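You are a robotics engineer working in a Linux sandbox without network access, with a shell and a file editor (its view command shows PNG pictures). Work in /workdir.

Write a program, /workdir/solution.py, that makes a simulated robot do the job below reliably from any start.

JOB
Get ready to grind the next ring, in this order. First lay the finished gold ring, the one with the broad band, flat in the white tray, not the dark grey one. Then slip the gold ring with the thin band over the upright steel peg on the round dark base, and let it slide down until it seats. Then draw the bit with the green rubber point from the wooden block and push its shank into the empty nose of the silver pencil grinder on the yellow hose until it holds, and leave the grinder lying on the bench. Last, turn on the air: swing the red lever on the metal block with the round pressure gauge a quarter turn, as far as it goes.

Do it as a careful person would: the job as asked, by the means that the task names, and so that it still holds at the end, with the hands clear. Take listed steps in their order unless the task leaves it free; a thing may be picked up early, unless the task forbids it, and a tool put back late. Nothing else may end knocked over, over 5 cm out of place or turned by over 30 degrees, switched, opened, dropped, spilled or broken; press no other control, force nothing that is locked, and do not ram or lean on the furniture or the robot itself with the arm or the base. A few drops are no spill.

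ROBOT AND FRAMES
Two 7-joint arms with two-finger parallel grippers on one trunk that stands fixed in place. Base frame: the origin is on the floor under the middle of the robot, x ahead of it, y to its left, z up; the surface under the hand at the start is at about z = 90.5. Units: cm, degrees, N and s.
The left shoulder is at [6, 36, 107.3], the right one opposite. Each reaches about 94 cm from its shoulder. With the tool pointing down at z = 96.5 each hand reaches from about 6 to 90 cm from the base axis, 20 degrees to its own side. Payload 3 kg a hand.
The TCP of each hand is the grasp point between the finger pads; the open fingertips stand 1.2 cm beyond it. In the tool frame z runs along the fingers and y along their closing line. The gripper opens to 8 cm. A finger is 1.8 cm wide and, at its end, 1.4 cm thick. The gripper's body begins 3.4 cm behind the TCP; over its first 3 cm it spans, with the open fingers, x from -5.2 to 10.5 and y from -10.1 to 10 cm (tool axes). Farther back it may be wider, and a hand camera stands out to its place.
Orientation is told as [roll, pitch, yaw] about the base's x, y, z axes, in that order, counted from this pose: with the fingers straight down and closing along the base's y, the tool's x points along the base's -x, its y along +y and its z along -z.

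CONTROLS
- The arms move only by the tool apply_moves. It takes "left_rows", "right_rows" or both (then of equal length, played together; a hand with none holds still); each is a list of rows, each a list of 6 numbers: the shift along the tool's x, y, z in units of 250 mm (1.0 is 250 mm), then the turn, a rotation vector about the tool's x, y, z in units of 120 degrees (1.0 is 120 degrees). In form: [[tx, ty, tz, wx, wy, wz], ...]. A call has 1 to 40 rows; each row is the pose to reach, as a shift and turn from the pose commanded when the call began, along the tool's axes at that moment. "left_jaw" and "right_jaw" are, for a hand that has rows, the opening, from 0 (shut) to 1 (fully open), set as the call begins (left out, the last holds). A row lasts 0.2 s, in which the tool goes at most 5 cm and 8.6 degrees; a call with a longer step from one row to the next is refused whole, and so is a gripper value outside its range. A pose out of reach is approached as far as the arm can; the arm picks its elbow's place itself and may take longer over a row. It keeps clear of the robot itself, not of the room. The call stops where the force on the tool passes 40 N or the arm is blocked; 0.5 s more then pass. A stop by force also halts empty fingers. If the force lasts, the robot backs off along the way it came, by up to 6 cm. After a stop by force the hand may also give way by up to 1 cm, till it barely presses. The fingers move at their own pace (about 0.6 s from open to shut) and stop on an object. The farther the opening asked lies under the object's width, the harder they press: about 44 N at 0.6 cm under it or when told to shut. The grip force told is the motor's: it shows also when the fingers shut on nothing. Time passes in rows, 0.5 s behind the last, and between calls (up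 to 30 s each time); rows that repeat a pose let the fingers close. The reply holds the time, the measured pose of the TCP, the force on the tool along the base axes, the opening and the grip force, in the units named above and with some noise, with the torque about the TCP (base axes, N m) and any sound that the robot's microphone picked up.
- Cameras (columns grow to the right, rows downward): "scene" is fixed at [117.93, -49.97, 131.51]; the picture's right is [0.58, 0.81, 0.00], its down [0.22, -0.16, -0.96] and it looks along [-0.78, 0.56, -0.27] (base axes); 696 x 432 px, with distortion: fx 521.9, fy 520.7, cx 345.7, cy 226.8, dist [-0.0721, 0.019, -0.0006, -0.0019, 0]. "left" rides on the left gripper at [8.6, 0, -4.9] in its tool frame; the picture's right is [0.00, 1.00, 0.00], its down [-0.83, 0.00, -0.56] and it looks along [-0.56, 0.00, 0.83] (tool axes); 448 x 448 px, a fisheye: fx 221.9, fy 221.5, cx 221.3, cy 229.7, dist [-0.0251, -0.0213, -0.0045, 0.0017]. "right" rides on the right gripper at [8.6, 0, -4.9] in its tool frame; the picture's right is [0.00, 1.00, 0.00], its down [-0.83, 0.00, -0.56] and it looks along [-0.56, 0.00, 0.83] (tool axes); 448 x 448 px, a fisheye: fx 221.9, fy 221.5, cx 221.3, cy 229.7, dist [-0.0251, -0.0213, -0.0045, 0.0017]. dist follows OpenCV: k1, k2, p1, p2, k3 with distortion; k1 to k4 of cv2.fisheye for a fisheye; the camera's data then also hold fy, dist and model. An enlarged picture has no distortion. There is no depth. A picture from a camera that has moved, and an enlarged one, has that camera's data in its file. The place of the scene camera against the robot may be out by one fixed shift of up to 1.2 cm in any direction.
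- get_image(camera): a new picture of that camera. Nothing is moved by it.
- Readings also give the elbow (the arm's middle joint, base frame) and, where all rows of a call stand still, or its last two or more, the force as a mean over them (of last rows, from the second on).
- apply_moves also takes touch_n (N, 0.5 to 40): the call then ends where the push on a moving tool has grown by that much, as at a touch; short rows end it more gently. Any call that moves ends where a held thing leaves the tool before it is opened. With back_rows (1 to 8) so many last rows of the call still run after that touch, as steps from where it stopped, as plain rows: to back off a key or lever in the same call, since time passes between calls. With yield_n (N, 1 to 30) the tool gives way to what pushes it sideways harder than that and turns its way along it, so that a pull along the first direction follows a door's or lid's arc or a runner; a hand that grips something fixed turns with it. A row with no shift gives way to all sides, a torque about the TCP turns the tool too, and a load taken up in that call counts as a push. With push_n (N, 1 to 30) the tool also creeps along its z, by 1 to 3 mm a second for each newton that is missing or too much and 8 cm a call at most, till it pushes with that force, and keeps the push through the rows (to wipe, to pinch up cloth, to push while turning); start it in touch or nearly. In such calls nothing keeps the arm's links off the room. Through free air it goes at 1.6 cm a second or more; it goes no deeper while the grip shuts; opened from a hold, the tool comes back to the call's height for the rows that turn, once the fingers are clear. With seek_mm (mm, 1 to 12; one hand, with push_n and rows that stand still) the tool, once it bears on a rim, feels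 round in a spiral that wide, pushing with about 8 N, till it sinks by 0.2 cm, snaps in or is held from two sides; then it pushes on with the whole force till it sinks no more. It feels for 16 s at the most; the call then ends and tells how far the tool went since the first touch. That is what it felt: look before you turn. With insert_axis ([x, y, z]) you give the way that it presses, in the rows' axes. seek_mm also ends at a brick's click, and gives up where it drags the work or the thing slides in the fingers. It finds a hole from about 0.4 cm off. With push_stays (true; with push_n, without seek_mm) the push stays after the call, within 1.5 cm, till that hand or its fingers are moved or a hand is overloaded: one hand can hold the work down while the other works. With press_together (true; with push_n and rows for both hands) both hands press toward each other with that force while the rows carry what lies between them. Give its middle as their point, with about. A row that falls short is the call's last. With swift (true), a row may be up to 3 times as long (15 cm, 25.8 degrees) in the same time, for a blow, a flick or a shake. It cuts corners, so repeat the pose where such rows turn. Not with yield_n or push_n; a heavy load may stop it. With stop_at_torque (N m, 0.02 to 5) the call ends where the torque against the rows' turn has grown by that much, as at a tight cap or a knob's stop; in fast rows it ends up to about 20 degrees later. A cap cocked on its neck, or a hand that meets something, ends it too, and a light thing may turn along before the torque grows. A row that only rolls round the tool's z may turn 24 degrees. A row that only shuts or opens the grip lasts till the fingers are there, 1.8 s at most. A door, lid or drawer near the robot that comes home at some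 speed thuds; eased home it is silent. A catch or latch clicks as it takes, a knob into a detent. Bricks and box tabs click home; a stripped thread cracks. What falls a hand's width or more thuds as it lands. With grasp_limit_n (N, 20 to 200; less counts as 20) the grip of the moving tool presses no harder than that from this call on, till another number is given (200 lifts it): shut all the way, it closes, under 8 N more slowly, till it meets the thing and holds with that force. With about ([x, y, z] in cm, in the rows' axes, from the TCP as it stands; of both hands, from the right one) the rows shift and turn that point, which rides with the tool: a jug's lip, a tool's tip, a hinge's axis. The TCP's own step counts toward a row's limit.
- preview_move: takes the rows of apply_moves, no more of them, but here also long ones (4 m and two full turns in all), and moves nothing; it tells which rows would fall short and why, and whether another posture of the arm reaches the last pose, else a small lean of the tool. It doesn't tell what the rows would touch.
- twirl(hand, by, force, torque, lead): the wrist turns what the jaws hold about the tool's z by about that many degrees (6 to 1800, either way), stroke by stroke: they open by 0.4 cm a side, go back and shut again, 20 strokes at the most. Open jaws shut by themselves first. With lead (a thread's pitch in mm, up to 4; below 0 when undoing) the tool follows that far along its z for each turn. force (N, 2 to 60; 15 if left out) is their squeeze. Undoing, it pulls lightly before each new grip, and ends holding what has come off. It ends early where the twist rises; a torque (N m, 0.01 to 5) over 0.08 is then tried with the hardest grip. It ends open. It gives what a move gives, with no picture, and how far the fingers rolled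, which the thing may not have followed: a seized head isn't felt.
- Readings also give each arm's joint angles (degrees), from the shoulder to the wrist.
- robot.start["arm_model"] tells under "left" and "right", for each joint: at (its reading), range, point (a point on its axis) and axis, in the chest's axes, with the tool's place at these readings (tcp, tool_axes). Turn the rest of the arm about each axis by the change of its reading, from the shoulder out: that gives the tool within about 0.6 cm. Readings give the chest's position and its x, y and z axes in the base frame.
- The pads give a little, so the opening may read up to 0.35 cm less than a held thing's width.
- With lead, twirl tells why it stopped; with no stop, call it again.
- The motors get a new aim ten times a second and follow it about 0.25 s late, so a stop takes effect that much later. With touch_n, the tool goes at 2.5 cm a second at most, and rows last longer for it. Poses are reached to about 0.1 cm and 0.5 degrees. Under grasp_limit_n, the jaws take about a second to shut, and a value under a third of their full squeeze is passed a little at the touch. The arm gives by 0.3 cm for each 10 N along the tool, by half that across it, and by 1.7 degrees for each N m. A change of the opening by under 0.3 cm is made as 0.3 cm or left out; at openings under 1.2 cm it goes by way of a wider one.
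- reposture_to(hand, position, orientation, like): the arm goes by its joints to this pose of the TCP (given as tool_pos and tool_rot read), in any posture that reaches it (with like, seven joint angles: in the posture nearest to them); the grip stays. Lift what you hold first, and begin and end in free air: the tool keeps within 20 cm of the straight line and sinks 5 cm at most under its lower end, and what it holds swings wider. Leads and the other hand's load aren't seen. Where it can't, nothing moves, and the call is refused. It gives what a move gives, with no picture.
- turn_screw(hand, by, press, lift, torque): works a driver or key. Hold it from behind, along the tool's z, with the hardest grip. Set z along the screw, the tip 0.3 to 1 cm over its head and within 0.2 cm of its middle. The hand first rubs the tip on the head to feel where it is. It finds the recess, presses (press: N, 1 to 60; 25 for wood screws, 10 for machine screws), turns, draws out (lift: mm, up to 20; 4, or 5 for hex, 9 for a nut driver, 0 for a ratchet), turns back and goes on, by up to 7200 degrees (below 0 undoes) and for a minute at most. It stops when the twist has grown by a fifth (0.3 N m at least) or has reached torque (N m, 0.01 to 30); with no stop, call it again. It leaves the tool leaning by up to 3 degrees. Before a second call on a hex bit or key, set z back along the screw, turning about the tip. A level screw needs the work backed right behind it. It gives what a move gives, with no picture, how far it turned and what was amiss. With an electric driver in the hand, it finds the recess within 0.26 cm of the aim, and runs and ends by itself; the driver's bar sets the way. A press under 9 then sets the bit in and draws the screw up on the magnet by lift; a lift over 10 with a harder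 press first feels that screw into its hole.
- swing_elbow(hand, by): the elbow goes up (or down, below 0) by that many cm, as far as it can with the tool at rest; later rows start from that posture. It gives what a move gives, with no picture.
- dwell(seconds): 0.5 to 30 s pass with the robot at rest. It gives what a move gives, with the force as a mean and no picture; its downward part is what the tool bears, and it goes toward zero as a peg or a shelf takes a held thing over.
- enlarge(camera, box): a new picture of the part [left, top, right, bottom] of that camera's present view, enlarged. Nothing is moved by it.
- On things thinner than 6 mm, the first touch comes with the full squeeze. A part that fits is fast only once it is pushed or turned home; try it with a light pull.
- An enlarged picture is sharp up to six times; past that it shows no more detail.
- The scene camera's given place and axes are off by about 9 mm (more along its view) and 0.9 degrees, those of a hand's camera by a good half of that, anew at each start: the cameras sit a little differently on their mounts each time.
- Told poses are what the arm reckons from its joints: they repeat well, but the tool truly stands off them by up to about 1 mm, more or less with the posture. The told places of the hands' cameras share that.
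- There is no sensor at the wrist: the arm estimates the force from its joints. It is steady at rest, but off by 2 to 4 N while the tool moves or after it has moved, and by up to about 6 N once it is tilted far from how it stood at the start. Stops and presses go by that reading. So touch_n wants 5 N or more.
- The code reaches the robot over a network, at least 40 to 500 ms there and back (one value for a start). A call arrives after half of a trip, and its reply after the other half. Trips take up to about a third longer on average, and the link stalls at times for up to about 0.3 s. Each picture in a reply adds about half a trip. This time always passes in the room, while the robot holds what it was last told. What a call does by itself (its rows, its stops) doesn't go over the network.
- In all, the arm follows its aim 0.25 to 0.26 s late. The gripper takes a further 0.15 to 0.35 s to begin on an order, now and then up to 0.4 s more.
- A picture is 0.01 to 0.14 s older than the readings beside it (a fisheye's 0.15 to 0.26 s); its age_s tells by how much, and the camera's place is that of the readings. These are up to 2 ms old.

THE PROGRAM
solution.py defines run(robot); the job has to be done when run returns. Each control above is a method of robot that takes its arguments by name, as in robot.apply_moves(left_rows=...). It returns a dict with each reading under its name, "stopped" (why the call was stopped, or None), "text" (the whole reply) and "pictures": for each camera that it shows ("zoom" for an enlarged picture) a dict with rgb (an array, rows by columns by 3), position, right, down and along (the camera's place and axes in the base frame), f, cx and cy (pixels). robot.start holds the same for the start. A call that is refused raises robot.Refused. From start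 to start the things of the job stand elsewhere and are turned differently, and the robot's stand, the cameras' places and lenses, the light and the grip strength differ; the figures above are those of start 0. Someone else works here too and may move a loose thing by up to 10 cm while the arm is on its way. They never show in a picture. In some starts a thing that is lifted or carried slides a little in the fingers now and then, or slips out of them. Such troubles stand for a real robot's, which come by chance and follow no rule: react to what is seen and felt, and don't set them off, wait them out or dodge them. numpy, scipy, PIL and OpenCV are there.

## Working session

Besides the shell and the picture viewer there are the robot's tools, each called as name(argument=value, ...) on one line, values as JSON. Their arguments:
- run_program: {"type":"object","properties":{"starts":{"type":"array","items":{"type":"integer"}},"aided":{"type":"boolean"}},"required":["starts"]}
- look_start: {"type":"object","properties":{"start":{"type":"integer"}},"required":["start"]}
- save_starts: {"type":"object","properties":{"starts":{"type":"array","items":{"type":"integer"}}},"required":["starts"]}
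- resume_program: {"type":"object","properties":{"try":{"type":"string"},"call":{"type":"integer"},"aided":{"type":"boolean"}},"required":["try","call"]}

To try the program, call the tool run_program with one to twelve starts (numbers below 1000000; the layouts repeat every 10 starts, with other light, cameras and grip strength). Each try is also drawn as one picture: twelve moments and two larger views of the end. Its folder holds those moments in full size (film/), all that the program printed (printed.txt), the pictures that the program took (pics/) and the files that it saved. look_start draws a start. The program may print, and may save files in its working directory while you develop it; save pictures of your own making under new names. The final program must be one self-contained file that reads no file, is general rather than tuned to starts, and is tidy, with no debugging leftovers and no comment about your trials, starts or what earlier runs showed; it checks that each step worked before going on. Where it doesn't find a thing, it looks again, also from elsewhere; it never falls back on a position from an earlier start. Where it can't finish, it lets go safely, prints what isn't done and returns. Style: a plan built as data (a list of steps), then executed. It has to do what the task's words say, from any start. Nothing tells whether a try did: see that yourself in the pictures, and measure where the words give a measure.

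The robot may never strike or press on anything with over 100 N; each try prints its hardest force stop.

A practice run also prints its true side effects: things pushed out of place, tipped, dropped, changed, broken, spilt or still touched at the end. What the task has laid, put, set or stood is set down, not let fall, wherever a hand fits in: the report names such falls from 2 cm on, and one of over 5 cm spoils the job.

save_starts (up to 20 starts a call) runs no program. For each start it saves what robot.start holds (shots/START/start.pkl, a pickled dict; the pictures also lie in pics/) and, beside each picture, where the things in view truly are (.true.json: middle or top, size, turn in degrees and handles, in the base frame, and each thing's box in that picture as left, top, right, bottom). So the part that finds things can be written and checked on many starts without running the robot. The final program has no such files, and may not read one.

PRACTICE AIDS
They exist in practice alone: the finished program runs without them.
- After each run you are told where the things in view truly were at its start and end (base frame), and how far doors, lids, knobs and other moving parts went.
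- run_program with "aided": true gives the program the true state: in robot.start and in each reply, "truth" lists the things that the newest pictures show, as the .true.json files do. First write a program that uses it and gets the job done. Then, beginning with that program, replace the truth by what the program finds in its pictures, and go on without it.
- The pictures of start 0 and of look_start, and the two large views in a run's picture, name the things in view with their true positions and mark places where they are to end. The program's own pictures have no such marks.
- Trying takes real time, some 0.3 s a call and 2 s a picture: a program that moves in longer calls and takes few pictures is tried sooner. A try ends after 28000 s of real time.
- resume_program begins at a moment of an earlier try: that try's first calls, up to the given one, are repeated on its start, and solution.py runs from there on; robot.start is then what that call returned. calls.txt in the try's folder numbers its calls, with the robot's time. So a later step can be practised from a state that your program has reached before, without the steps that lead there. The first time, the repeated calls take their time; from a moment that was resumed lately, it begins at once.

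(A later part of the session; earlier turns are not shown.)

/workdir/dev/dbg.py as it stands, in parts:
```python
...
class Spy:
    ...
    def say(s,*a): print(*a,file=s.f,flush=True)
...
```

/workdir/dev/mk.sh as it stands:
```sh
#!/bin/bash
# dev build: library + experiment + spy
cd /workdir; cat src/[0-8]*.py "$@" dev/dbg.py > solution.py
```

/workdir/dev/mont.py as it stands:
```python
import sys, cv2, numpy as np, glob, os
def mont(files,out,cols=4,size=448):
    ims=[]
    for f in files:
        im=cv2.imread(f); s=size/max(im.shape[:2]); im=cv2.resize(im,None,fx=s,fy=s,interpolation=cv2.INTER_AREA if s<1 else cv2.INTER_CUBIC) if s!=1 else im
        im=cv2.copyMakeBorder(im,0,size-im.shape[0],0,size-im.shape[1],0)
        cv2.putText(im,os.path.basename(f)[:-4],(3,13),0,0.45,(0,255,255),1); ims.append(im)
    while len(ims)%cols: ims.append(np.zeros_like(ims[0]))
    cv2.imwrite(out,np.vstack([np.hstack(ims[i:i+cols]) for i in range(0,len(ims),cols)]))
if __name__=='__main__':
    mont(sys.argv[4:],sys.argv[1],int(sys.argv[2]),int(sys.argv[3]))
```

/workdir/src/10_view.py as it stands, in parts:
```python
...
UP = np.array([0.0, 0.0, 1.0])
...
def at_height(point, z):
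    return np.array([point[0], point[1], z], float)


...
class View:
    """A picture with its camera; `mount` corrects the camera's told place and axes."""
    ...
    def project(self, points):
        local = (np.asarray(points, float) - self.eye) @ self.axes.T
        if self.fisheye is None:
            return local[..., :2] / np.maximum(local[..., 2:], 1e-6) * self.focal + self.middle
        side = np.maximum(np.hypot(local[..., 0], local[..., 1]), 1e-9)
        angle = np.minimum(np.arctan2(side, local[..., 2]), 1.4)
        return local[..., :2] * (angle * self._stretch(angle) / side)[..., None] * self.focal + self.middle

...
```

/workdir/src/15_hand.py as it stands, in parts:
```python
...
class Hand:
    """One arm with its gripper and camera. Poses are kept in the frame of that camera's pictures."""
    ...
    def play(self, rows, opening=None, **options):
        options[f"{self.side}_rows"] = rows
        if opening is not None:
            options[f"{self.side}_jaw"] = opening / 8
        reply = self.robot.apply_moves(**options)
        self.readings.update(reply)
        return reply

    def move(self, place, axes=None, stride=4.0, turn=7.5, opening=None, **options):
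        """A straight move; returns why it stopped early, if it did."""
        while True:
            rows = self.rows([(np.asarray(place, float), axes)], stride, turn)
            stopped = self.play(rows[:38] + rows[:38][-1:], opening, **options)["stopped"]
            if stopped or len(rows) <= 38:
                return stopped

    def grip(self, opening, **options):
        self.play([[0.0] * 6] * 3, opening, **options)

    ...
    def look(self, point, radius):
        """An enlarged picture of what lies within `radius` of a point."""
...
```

```bash
cd /workdir; grep -v "enlarge\|get_image" runs/008_start0/dbg.txt | cut -c1-230 | sed 's/apply_moves//' | head -48; P=runs/008_start0/pics; python3 dev/mont.py v/a.png 5 380 $(ls $P/*.png | tail -n +4 | head -13) $(ls $P/*.png | tail -n 7)
```

```text
1  {'right_rows': 5} [54.9, -28.05, 119.89] [0.0, 0.0, -0.1] F[0.5, -0.4, -1.4] w7.99 g0.0   t 1.7
2  {'left_rows': 10, 'left_jaw': 0.425} [56.23, 8.38, 102.99] [0.3, 0.2, -44.0] F[-2.3, 2.2, -0.1] w3.41 g0.1   t 4.5
3  {'left_rows': 4} [56.27, 8.44, 93.56] [0.3, 0.2, -43.9] F[-2.7, 1.4, 2.1] w3.41 g0.0   t 6.0
5  {'touch_n': 5, 'left_rows': 11} [56.2, 8.4, 91.76] [0.2, 0.2, -43.9] F[-3.7, 3.2, 3.2] w3.41 g0.1 stopped in row 9 (left hand): the force on the tool changed by as much as was asked; the commanded pose now lies on th
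touch [56.176  8.302 91.76 ]
6  {'left_rows': 2} [56.22, 8.4, 92.07] [0.3, 0.2, -43.9] F[-2.9, 3.4, 1.8] w3.41 g0.1   t 10.3
z [56.196  8.302 92.07 ]
7  {'grasp_limit_n': 200, 'left_rows': 3, 'left_jaw': 0.0} [56.22, 8.41, 92.06] [0.3, 0.2, -43.9] F[-2.8, 3.3, 1.8] w1.92 g43.6   t 12.0
9  {'left_rows': 5} [56.18, 8.35, 96.0] [0.3, 0.2, -43.9] F[-1.0, -0.4, 1.1] w1.92 g43.7   t 14.3
{'name': 'broad cast ring', 'centre': [56.2, 8.3, 94.8], 'size': [2.1, 1.9, 0.6], 'yaw': -55.0, 'tilt': 0, 'foot_top_z': [94.4, 95.1]} [56.166  8.233 96.02 ]
11  {'left_rows': 21} [50.85, 46.5, 95.82] [0.3, 0.2, -43.9] F[-2.9, 2.2, 0.4] w1.92 g43.7   t 19.6
12  {'touch_n': 5, 'left_rows': 19} [50.81, 46.36, 92.44] [0.3, 0.2, -43.9] F[-2.0, -0.1, 2.0] w1.92 g43.8 stopped in row 16 (left hand): the force on the tool changed by as much as was asked; the commanded pose now lie
touch [50.796 46.243 92.46 ]
14  {'left_rows': 3, 'left_jaw': 0.425} [50.81, 46.37, 92.44] [0.3, 0.2, -43.9] F[-2.1, -0.1, 2.0] w3.41 g0.1   t 25.5
15  {'left_rows': 3} [50.64, 46.46, 100.02] [0.0, 0.0, -44.0] F[-2.0, 1.2, 2.3] w3.41 g0.0   t 26.9
{'name': 'broad cast ring', 'centre': [50.8, 46.3, 91.2], 'size': [2.1, 1.9, 0.6], 'yaw': -54.0, 'tilt': 0, 'foot_top_z': [90.9, 91.5]}
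17  {'left_rows': 16, 'left_jaw': 0.425} [60.04, 21.92, 102.89] [0.1, -0.4, 66.4] F[-1.6, 1.1, 0.1] w3.41 g0.1   t 31.2
18  {'left_rows': 4} [60.13, 22.0, 93.53] [0.1, -0.3, 66.4] F[-0.9, -0.2, 0.5] w3.41 g0.0   t 32.8
20  {'touch_n': 5, 'left_rows': 11} [60.18, 21.99, 91.78] [0.1, -0.3, 66.4] F[-2.7, 0.0, 1.8] w3.41 g0.5 stopped in row 10 (left hand): the force on the tool changed by as much as was asked; the commanded pose now lies 
touch [60.128 21.899 91.782]
21  {'left_rows': 2} [60.19, 22.01, 92.05] [0.1, -0.3, 66.4] F[-3.2, 0.0, 0.4] w3.41 g0.1   t 37.1
z [60.138 21.919 92.052]
22  {'grasp_limit_n': 200, 'left_rows': 3, 'left_jaw': 0.0} [60.19, 22.0, 92.05] [0.1, -0.3, 66.4] F[-3.2, -0.1, 0.6] w1.85 g43.8   t 38.8
24  {'left_rows': 5} [60.06, 22.09, 95.98] [0.1, -0.3, 66.4] F[-1.9, 1.1, 1.8] w1.85 g44.2   t 41.0
{'name': 'rough ring', 'centre': [60.0, 21.9, 94.8], 'size': [2.1, 1.9, 0.4], 'yaw': -110.0, 'tilt': 0, 'foot_top_z': [94.6, 95.0]} [60.039 21.968 95.98 ]
26  {'left_rows': 3} [60.13, 21.97, 102.0] [0.1, -0.3, 66.4] F[-1.9, 1.4, 0.2] w1.85 g43.5   t 42.8
27  {'left_rows': 17} [48.13, -6.84, 101.24] [-0.4, 0.0, -40.2] F[-0.7, 0.7, 1.6] w1.85 g44.3   t 47.1
{'name': 'rough ring', 'centre': [48.0, -6.7, 100.0], 'size': [2.1, 1.9, 0.4], 'yaw': 143.0, 'tilt': 1, 'foot_top_z': [99.8, 100.3]}
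30  {'touch_n': 6, 'left_rows': 18} [48.23, -6.94, 96.57] [0.1, 0.0, -40.1] F[-2.2, -1.1, 0.5] w1.85 g44.0 stopped in row 18 (left hand): the force on the tool changed by as much as was asked; the commanded pose now lie
{'name': 'rough ring', 'centre': [48.1, -6.8, 95.4], 'size': [2.1, 1.9, 0.4], 'yaw': 143.0, 'tilt': 1, 'foot_top_z': [95.1, 95.6]} {'name': 'steel ring peg', 'centre': [48.2, -6.9, 94.7], 'size': [7.2, 7.2, 8.5], 'yaw': 179.0, 'ti
33  {'left_rows': 3, 'left_jaw': 0.425} [48.23, -6.94, 96.57] [0.1, -0.1, -40.2] F[-2.2, -0.4, 0.5] w3.46 g0.0   t 55.0
34  {'left_rows': 3} [48.23, -6.89, 102.99] [0.1, -0.1, -40.1] F[-1.3, 1.2, 0.0] w3.46 g0.1   t 56.4
{'name': 'rough ring', 'centre': [48.1, -6.8, 95.4], 'size': [2.1, 1.9, 0.4], 'yaw': 143.0, 'tilt': 1, 'foot_top_z': [95.1, 95.6]} {'name': 'steel ring peg', 'centre': [48.2, -6.9, 94.7], 'size': [7.2, 7.2, 8.5], 'yaw': 179.0, 'ti
37  {'left_rows': 11} [50.12, 30.14, 115.07] [-0.2, -0.2, 0.1] F[-2.5, 1.6, 1.7] w3.46 g0.1   t 60.2
38  {'right_rows': 5} [56.91, -18.99, 107.96] [0.0, 0.0, 0.0] F[0.6, 0.0, 0.2] w7.99 g0.1   t 62.0
41  {'right_rows': 8} [57.01, -19.03, 107.88] [0.2, 0.0, -50.1] F[0.7, -0.1, 0.3] w7.99 g0.1   t 65.2
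44  {'right_rows': 9} [58.89, -27.05, 106.89] [0.3, -30.0, -0.1] F[-0.1, -1.1, -0.9] w7.99 g0.0   t 68.6
47  {'right_rows': 12} [65.08, -15.04, 109.89] [0.0, -10.4, -80.0] F[1.7, 0.5, -0.2] w7.99 g0.1   t 72.6
```

View /workdir/v/a.png

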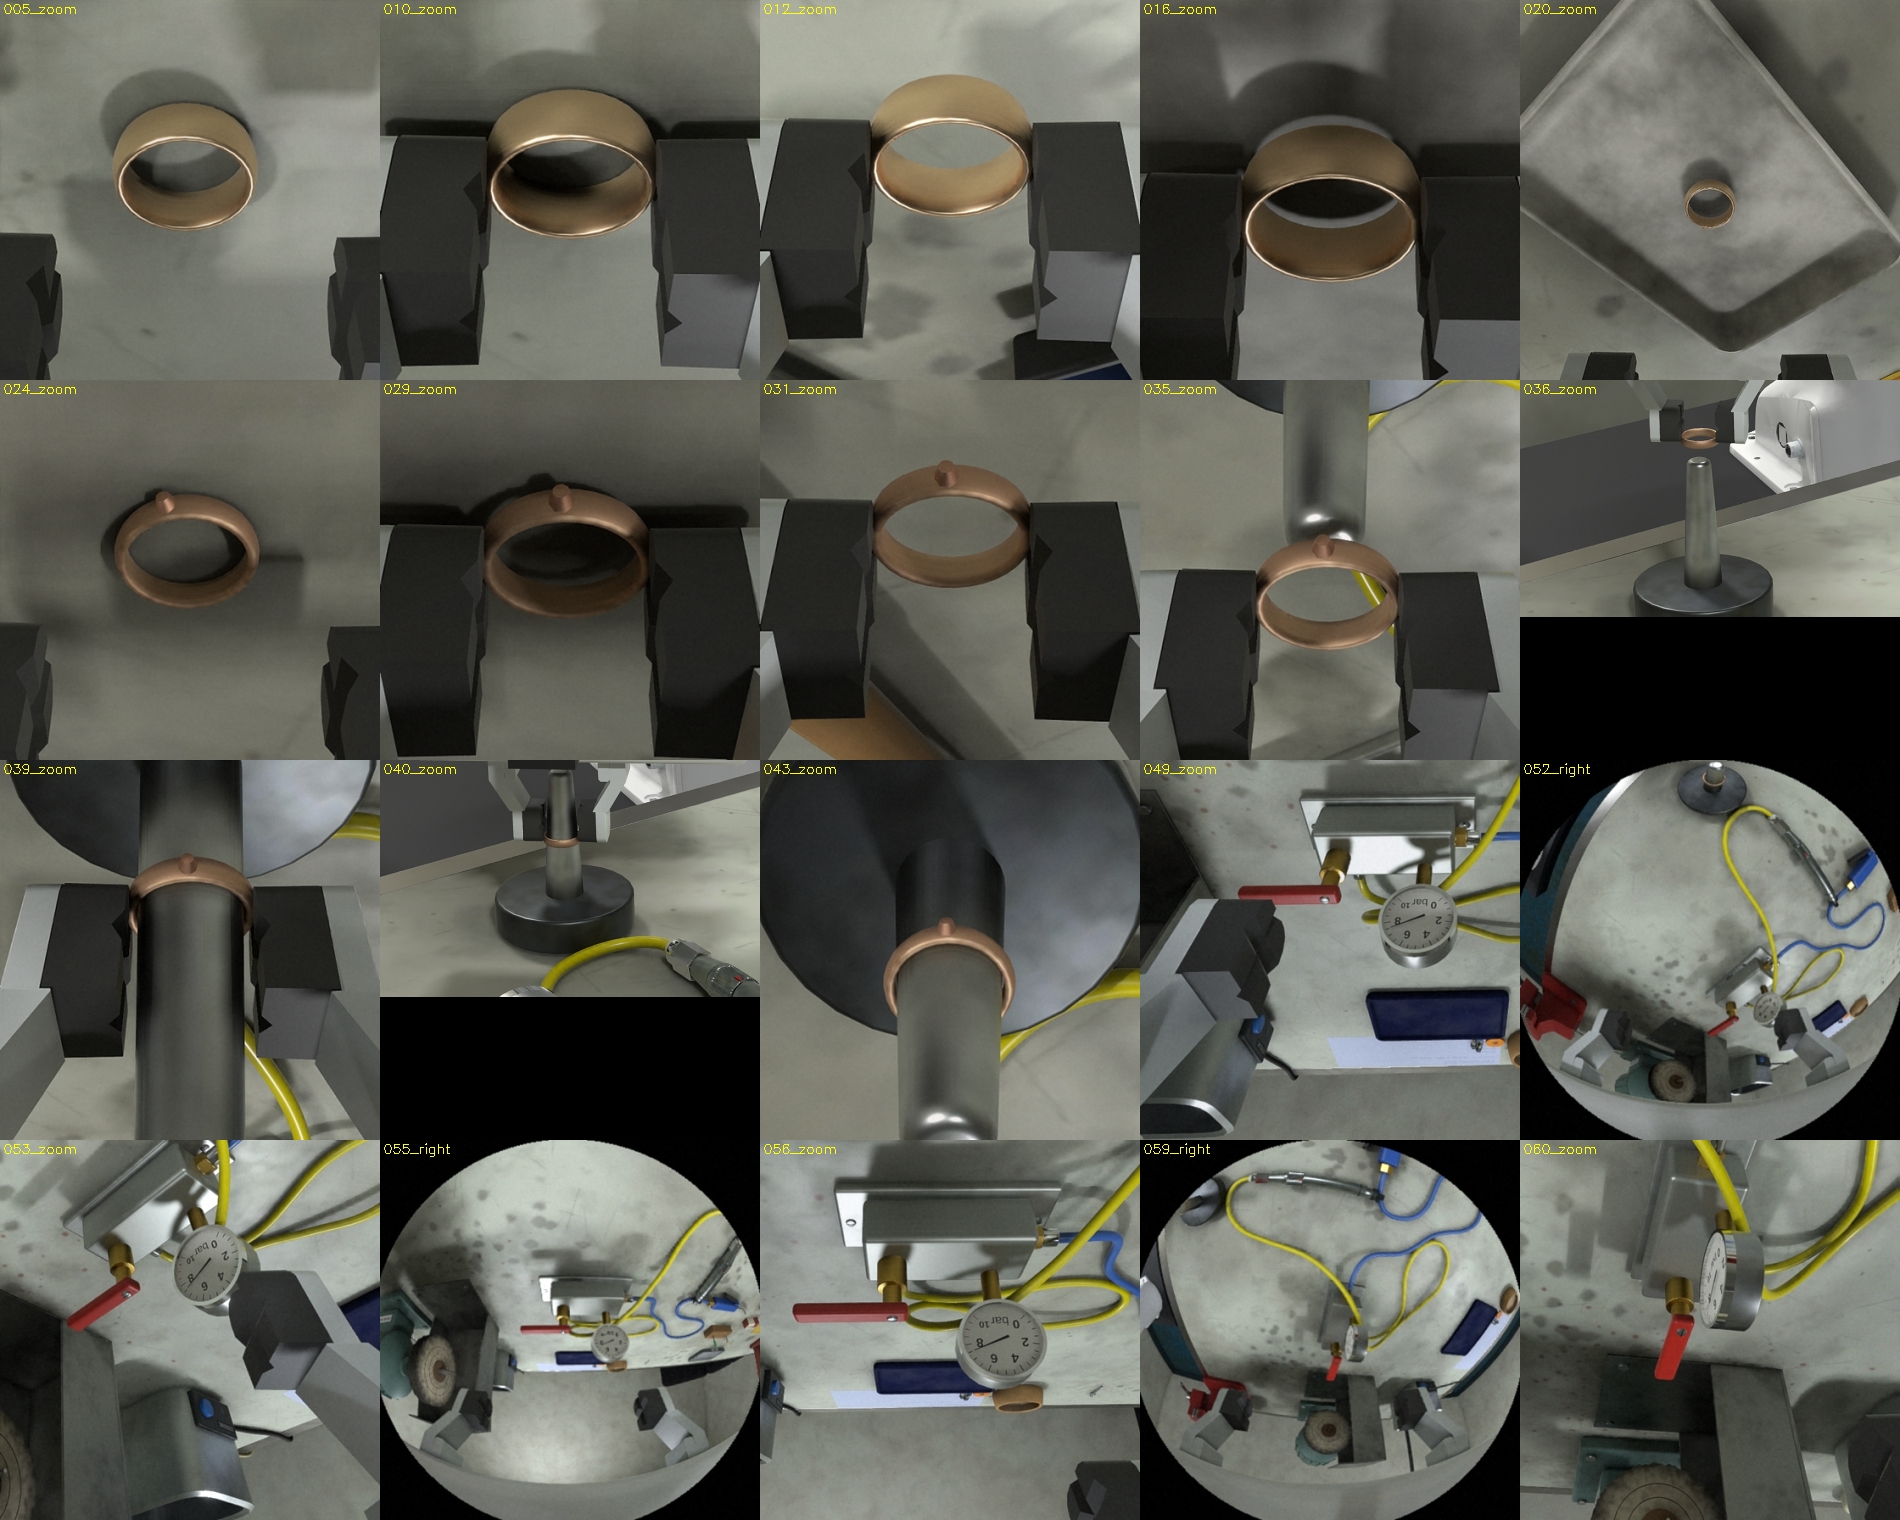

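```bash
cd /workdir; cat > dev/e6.py <<'E'
def run0(robot):
    rd=dict(robot.start); L=Hand(robot,'left',rd); R=Hand(robot,'right',rd); T=robot.truth; say=robot.say
    def scene(P,half=24):
        v=robot.start['pictures']['scene']; u,w=View(v).project(np.array(P,float)); robot.enlarge(camera='scene',box=[int(u-half*1.6),int(w-half),int(u+half*1.6),int(w+half)])
    def rep(): r=T['rough ring']; say('  ring',r['centre'],r['tilt'],r['foot_top_z'],'peg',T['steel ring peg']['centre'],'tcp',L.place,L.force)
    L.look(L.place-UP*2,2.5); rep()
    off=np.array(T['steel ring peg.top']['top'])-T['rough ring']['centre']; t=L.place+[off[0],off[1],0]
    L.move(t); L.look(L.place-UP*2,2.5); rep()
    L.move(at_height(t,98.2),stride=.3,touch_n=6); L.look(L.place-UP,2); rep()
    L.grip(3); L.look(at_height(t,95),2); scene(at_height(t,95.5)); rep()
    L.grip(1.72); L.move(at_height(t,95.3),stride=.2,touch_n=10); L.look(at_height(t,95),2); rep()
    L.move(at_height(t,95.3),stride=.2,touch_n=20); L.look(at_height(t,95),2); rep()
    L.move(L.place+UP*.7); L.grip(3); L.move(at_height(t,101));L.look(at_height(t,95),2);scene(at_height(t,95.5)); rep()
E
dev/mk.sh dev/e6.py
```

```text
(no output)
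```

resume_program(try="runs/008_start0", call=27, aided=true)

```text
start 0: the program ran to its end; ended at 70 s after 21 calls; force stops 0; side effects: none; picture: runs/009_start0/film.png
truly, at the start (base frame, cm): broad cast ring middle [56.2, 8.3, 90.8], turned -55.0 degrees; white ring tray top [50.7, 46.3, 90.8], turned 179.0 degrees; rough ring middle [60.1, 21.9, 90.7], turned -97.0 degrees; steel ring peg top [48.2, -7.0, 94.4], turned 179.0 degrees; pencil air grinder middle [62.5, -5.2, 91.5], turned 79.0 degrees; red air cock middle [69.0, -28.8, 96.7], turned to 0.0 degrees (shut 0.0, open 90.0); steel ring peg middle [48.2, -7.0, 94.7], turned 179.0 degrees; knurled throttle collar middle [60.2, -5.1, 91.4], turned to 0.0 degrees (shut 0.0, open 90.0); wooden ring stick middle [66.8, 31.0, 91.6], turned 94.0 degrees; yellow grinder hose middle [71.6, -17.0, 91.9]; cotton polishing mop middle [71.0, -45.6, 102.0], turned to 0.0 degrees (shut 0.0, open 360.0); red rouge bar middle [75.0, 24.0, 91.6], turned 100.0 degrees
truly, at the end (base frame, cm): broad cast ring middle [50.8, 46.3, 91.2], turned -54.0 degrees; white ring tray top [50.7, 46.3, 90.8], turned 179.0 degrees; rough ring middle [48.1, -6.9, 95.2], turned 143.0 degrees; steel ring peg top [48.2, -7.0, 94.4], turned 179.0 degrees; pencil air grinder middle [62.5, -5.2, 91.5], turned 79.0 degrees; red air cock middle [69.0, -28.8, 96.7], turned to 0.0 degrees (shut 0.0, open 90.0); steel ring peg middle [48.2, -7.0, 94.7], turned 179.0 degrees; knurled throttle collar middle [60.2, -5.1, 91.4], turned to 0.0 degrees (shut 0.0, open 90.0); blow gun trigger middle [67.2, 3.7, 91.4], turned to -0.0 degrees (shut 0.0, open 14.0); blue blow gun middle [69.6, 6.5, 91.4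], turned 90.0 degrees; yellow grinder hose middle [71.6, -17.0, 91.9]; cotton polishing mop middle [71.0, -45.6, 102.0], turned to 0.0 degrees (shut 0.0, open 360.0); blue blow gun hose middle [76.8, -4.8, 91.0]; green rubber point middle [81.1, 9.1, 93.6], turned 90.0 degrees; wooden bit block middle [81.0, 12.0, 91.5], turned 90.0 degrees; white felt bob middle [81.0, 15.0, 93.5], turned 90.0 degrees
truly, parts that move: red air cock turns from 0 (shut) to 90 (open) degrees: 0 at the start, 0 to 0 on the way, 0 at the end; knurled throttle collar turns from 0 (shut) to 90 (open) degrees: 0 at the start, 0 to 0 on the way, 0 at the end; cotton polishing mop turns from 0 (shut) to 360 (open) degrees: 0 at the start, 0 to 0 on the way, 0 at the end; vice jaw slides from 0 (shut) to 80 (open) mm: -0 at the start, -0 to -0 on the way, -0 at the end; blow gun trigger turns from 0 (shut) to 14 (open) degrees: -0 at the start, -0 to -0 on the way, -0 at the end; bench scale tare button slides from 0 (shut) to 2 (open) mm: -0 at the start, -0 to -0 on the way, -0 at the end
```

```bash
cd /workdir; ls; cat runs/009_start0/dbg.txt | cut -c1-260; ls runs/009_start0 runs/009_start0/pics
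```

```text
dev
pics
runs
shots
solution.py
src
start0
v
1 enlarge {'camera': 'left', 'box': [173, 246, 271, 344]}
  ring [48.0, -6.7, 100.0] 1 [99.8, 100.3] peg [48.2, -7.0, 94.7] tcp [ 48.116  -6.945 101.273] [-0.7  0.7  1.6]
2 apply_moves {'left_rows': 2} [48.35, -7.13, 101.26] [-0.4, 0.0, -40.1] F[-0.6, 1.4, 2.3] w1.85 g43.8   t 49.9
3 enlarge {'camera': 'left', 'box': [173, 246, 271, 344]}
  ring [48.2, -7.0, 100.0] 1 [99.8, 100.3] peg [48.2, -7.0, 94.7] tcp [ 48.346  -7.213 101.28 ] [-0.6  1.4  2.3]
4 apply_moves {'touch_n': 6, 'left_rows': 12} [48.3, -7.13, 98.19] [-0.3, 0.0, -40.1] F[-2.4, 1.6, 2.0] w1.85 g43.7   t 53.5
5 enlarge {'camera': 'left', 'box': [179, 270, 263, 354]}
  ring [48.2, -7.0, 97.0] 1 [96.7, 97.2] peg [48.2, -7.0, 94.7] tcp [48.293 -7.234 98.196] [-2.4  1.6  2. ]
6 apply_moves {'left_rows': 3, 'left_jaw': 0.375} [48.31, -7.12, 98.21] [0.0, 0.0, -40.1] F[-2.2, 1.0, 1.9] w3.05 g0.0   t 55.7
7 enlarge {'camera': 'left', 'box': [184, 241, 258, 315]}
8 enlarge {'camera': 'scene', 'box': [271, 277, 348, 325]}
  ring [48.1, -6.9, 95.3] 1 [95.1, 95.6] peg [48.2, -7.0, 94.7] tcp [48.283 -7.223 98.221] [-2.2  1.   1.9]
9 apply_moves {'left_rows': 3, 'left_jaw': 0.215} [48.31, -7.12, 98.2] [0.0, 0.0, -40.1] F[-2.2, 1.1, 1.9] w1.75 g0.1   t 58.1
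10 apply_moves {'touch_n': 10, 'left_rows': 16} [48.35, -7.18, 96.74] [0.0, 0.0, -40.1] F[-3.2, 0.6, 1.7] w1.75 g0.1 stopped in row 11 (left hand): the force on the tool changed by as much as was asked; the commanded pose now lies on the row's line, as far alo
11 enlarge {'camera': 'left', 'box': [182, 259, 262, 339]}
  ring [48.1, -6.9, 95.3] 0 [95.1, 95.5] peg [48.2, -7.0, 94.7] tcp [48.329 -7.253 96.724] [-3.2  0.6  1.7]
12 apply_moves {'touch_n': 20, 'left_rows': 9} [48.34, -7.18, 96.62] [0.1, -0.3, -40.0] F[-2.8, 0.8, 0.9] w1.75 g0.1 stopped in row 8 (left hand): the force on the tool changed by as much as was asked; the commanded pose now lies on the row's line, as far alon
13 enlarge {'camera': 'left', 'box': [181, 262, 261, 342]}
  ring [48.1, -6.9, 95.2] 0 [95.0, 95.4] peg [48.2, -7.0, 94.7] tcp [48.325 -7.278 96.62 ] [-2.8  0.8  0.9]
14 apply_moves {'left_rows': 2} [48.3, -7.19, 97.35] [0.1, 0.0, -40.1] F[-2.7, 2.0, 0.6] w1.75 g0.2   t 65.7
15 apply_moves {'left_rows': 3, 'left_jaw': 0.375} [48.3, -7.19, 97.33] [0.1, 0.0, -40.1] F[-2.6, 2.2, 0.6] w3.05 g0.0   t 67.4
16 apply_moves {'left_rows': 2} [48.36, -7.1, 101.01] [0.1, 0.0, -40.1] F[-1.9, 2.2, -0.2] w3.05 g0.0   t 68.6
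17 enlarge {'camera': 'left', 'box': [189, 214, 251, 276]}
18 enlarge {'camera': 'scene', 'box': [271, 277, 348, 325]}
  ring [48.1, -6.9, 95.2] 0 [95.0, 95.4] peg [48.2, -7.0, 94.7] tcp [ 48.349  -7.207 100.999] [-1.9  2.2 -0.2]
runs/009_start0:
calls.txt
dbg.txt
film
film.png
log.pkl
pics
printed.txt
solution.py

runs/009_start0/pics:
036_left.json
036_left.png
037_right.json
037_right.png
038_scene.json
038_scene.png
039_zoom.json
039_zoom.png
041_zoom.json
041_zoom.png
044_zoom.json
044_zoom.png
046_zoom.json
046_zoom.png
047_zoom.json
047_zoom.png
051_zoom.json
051_zoom.png
053_zoom.json
053_zoom.png
058_zoom.json
058_zoom.png
059_zoom.json
059_zoom.png
```

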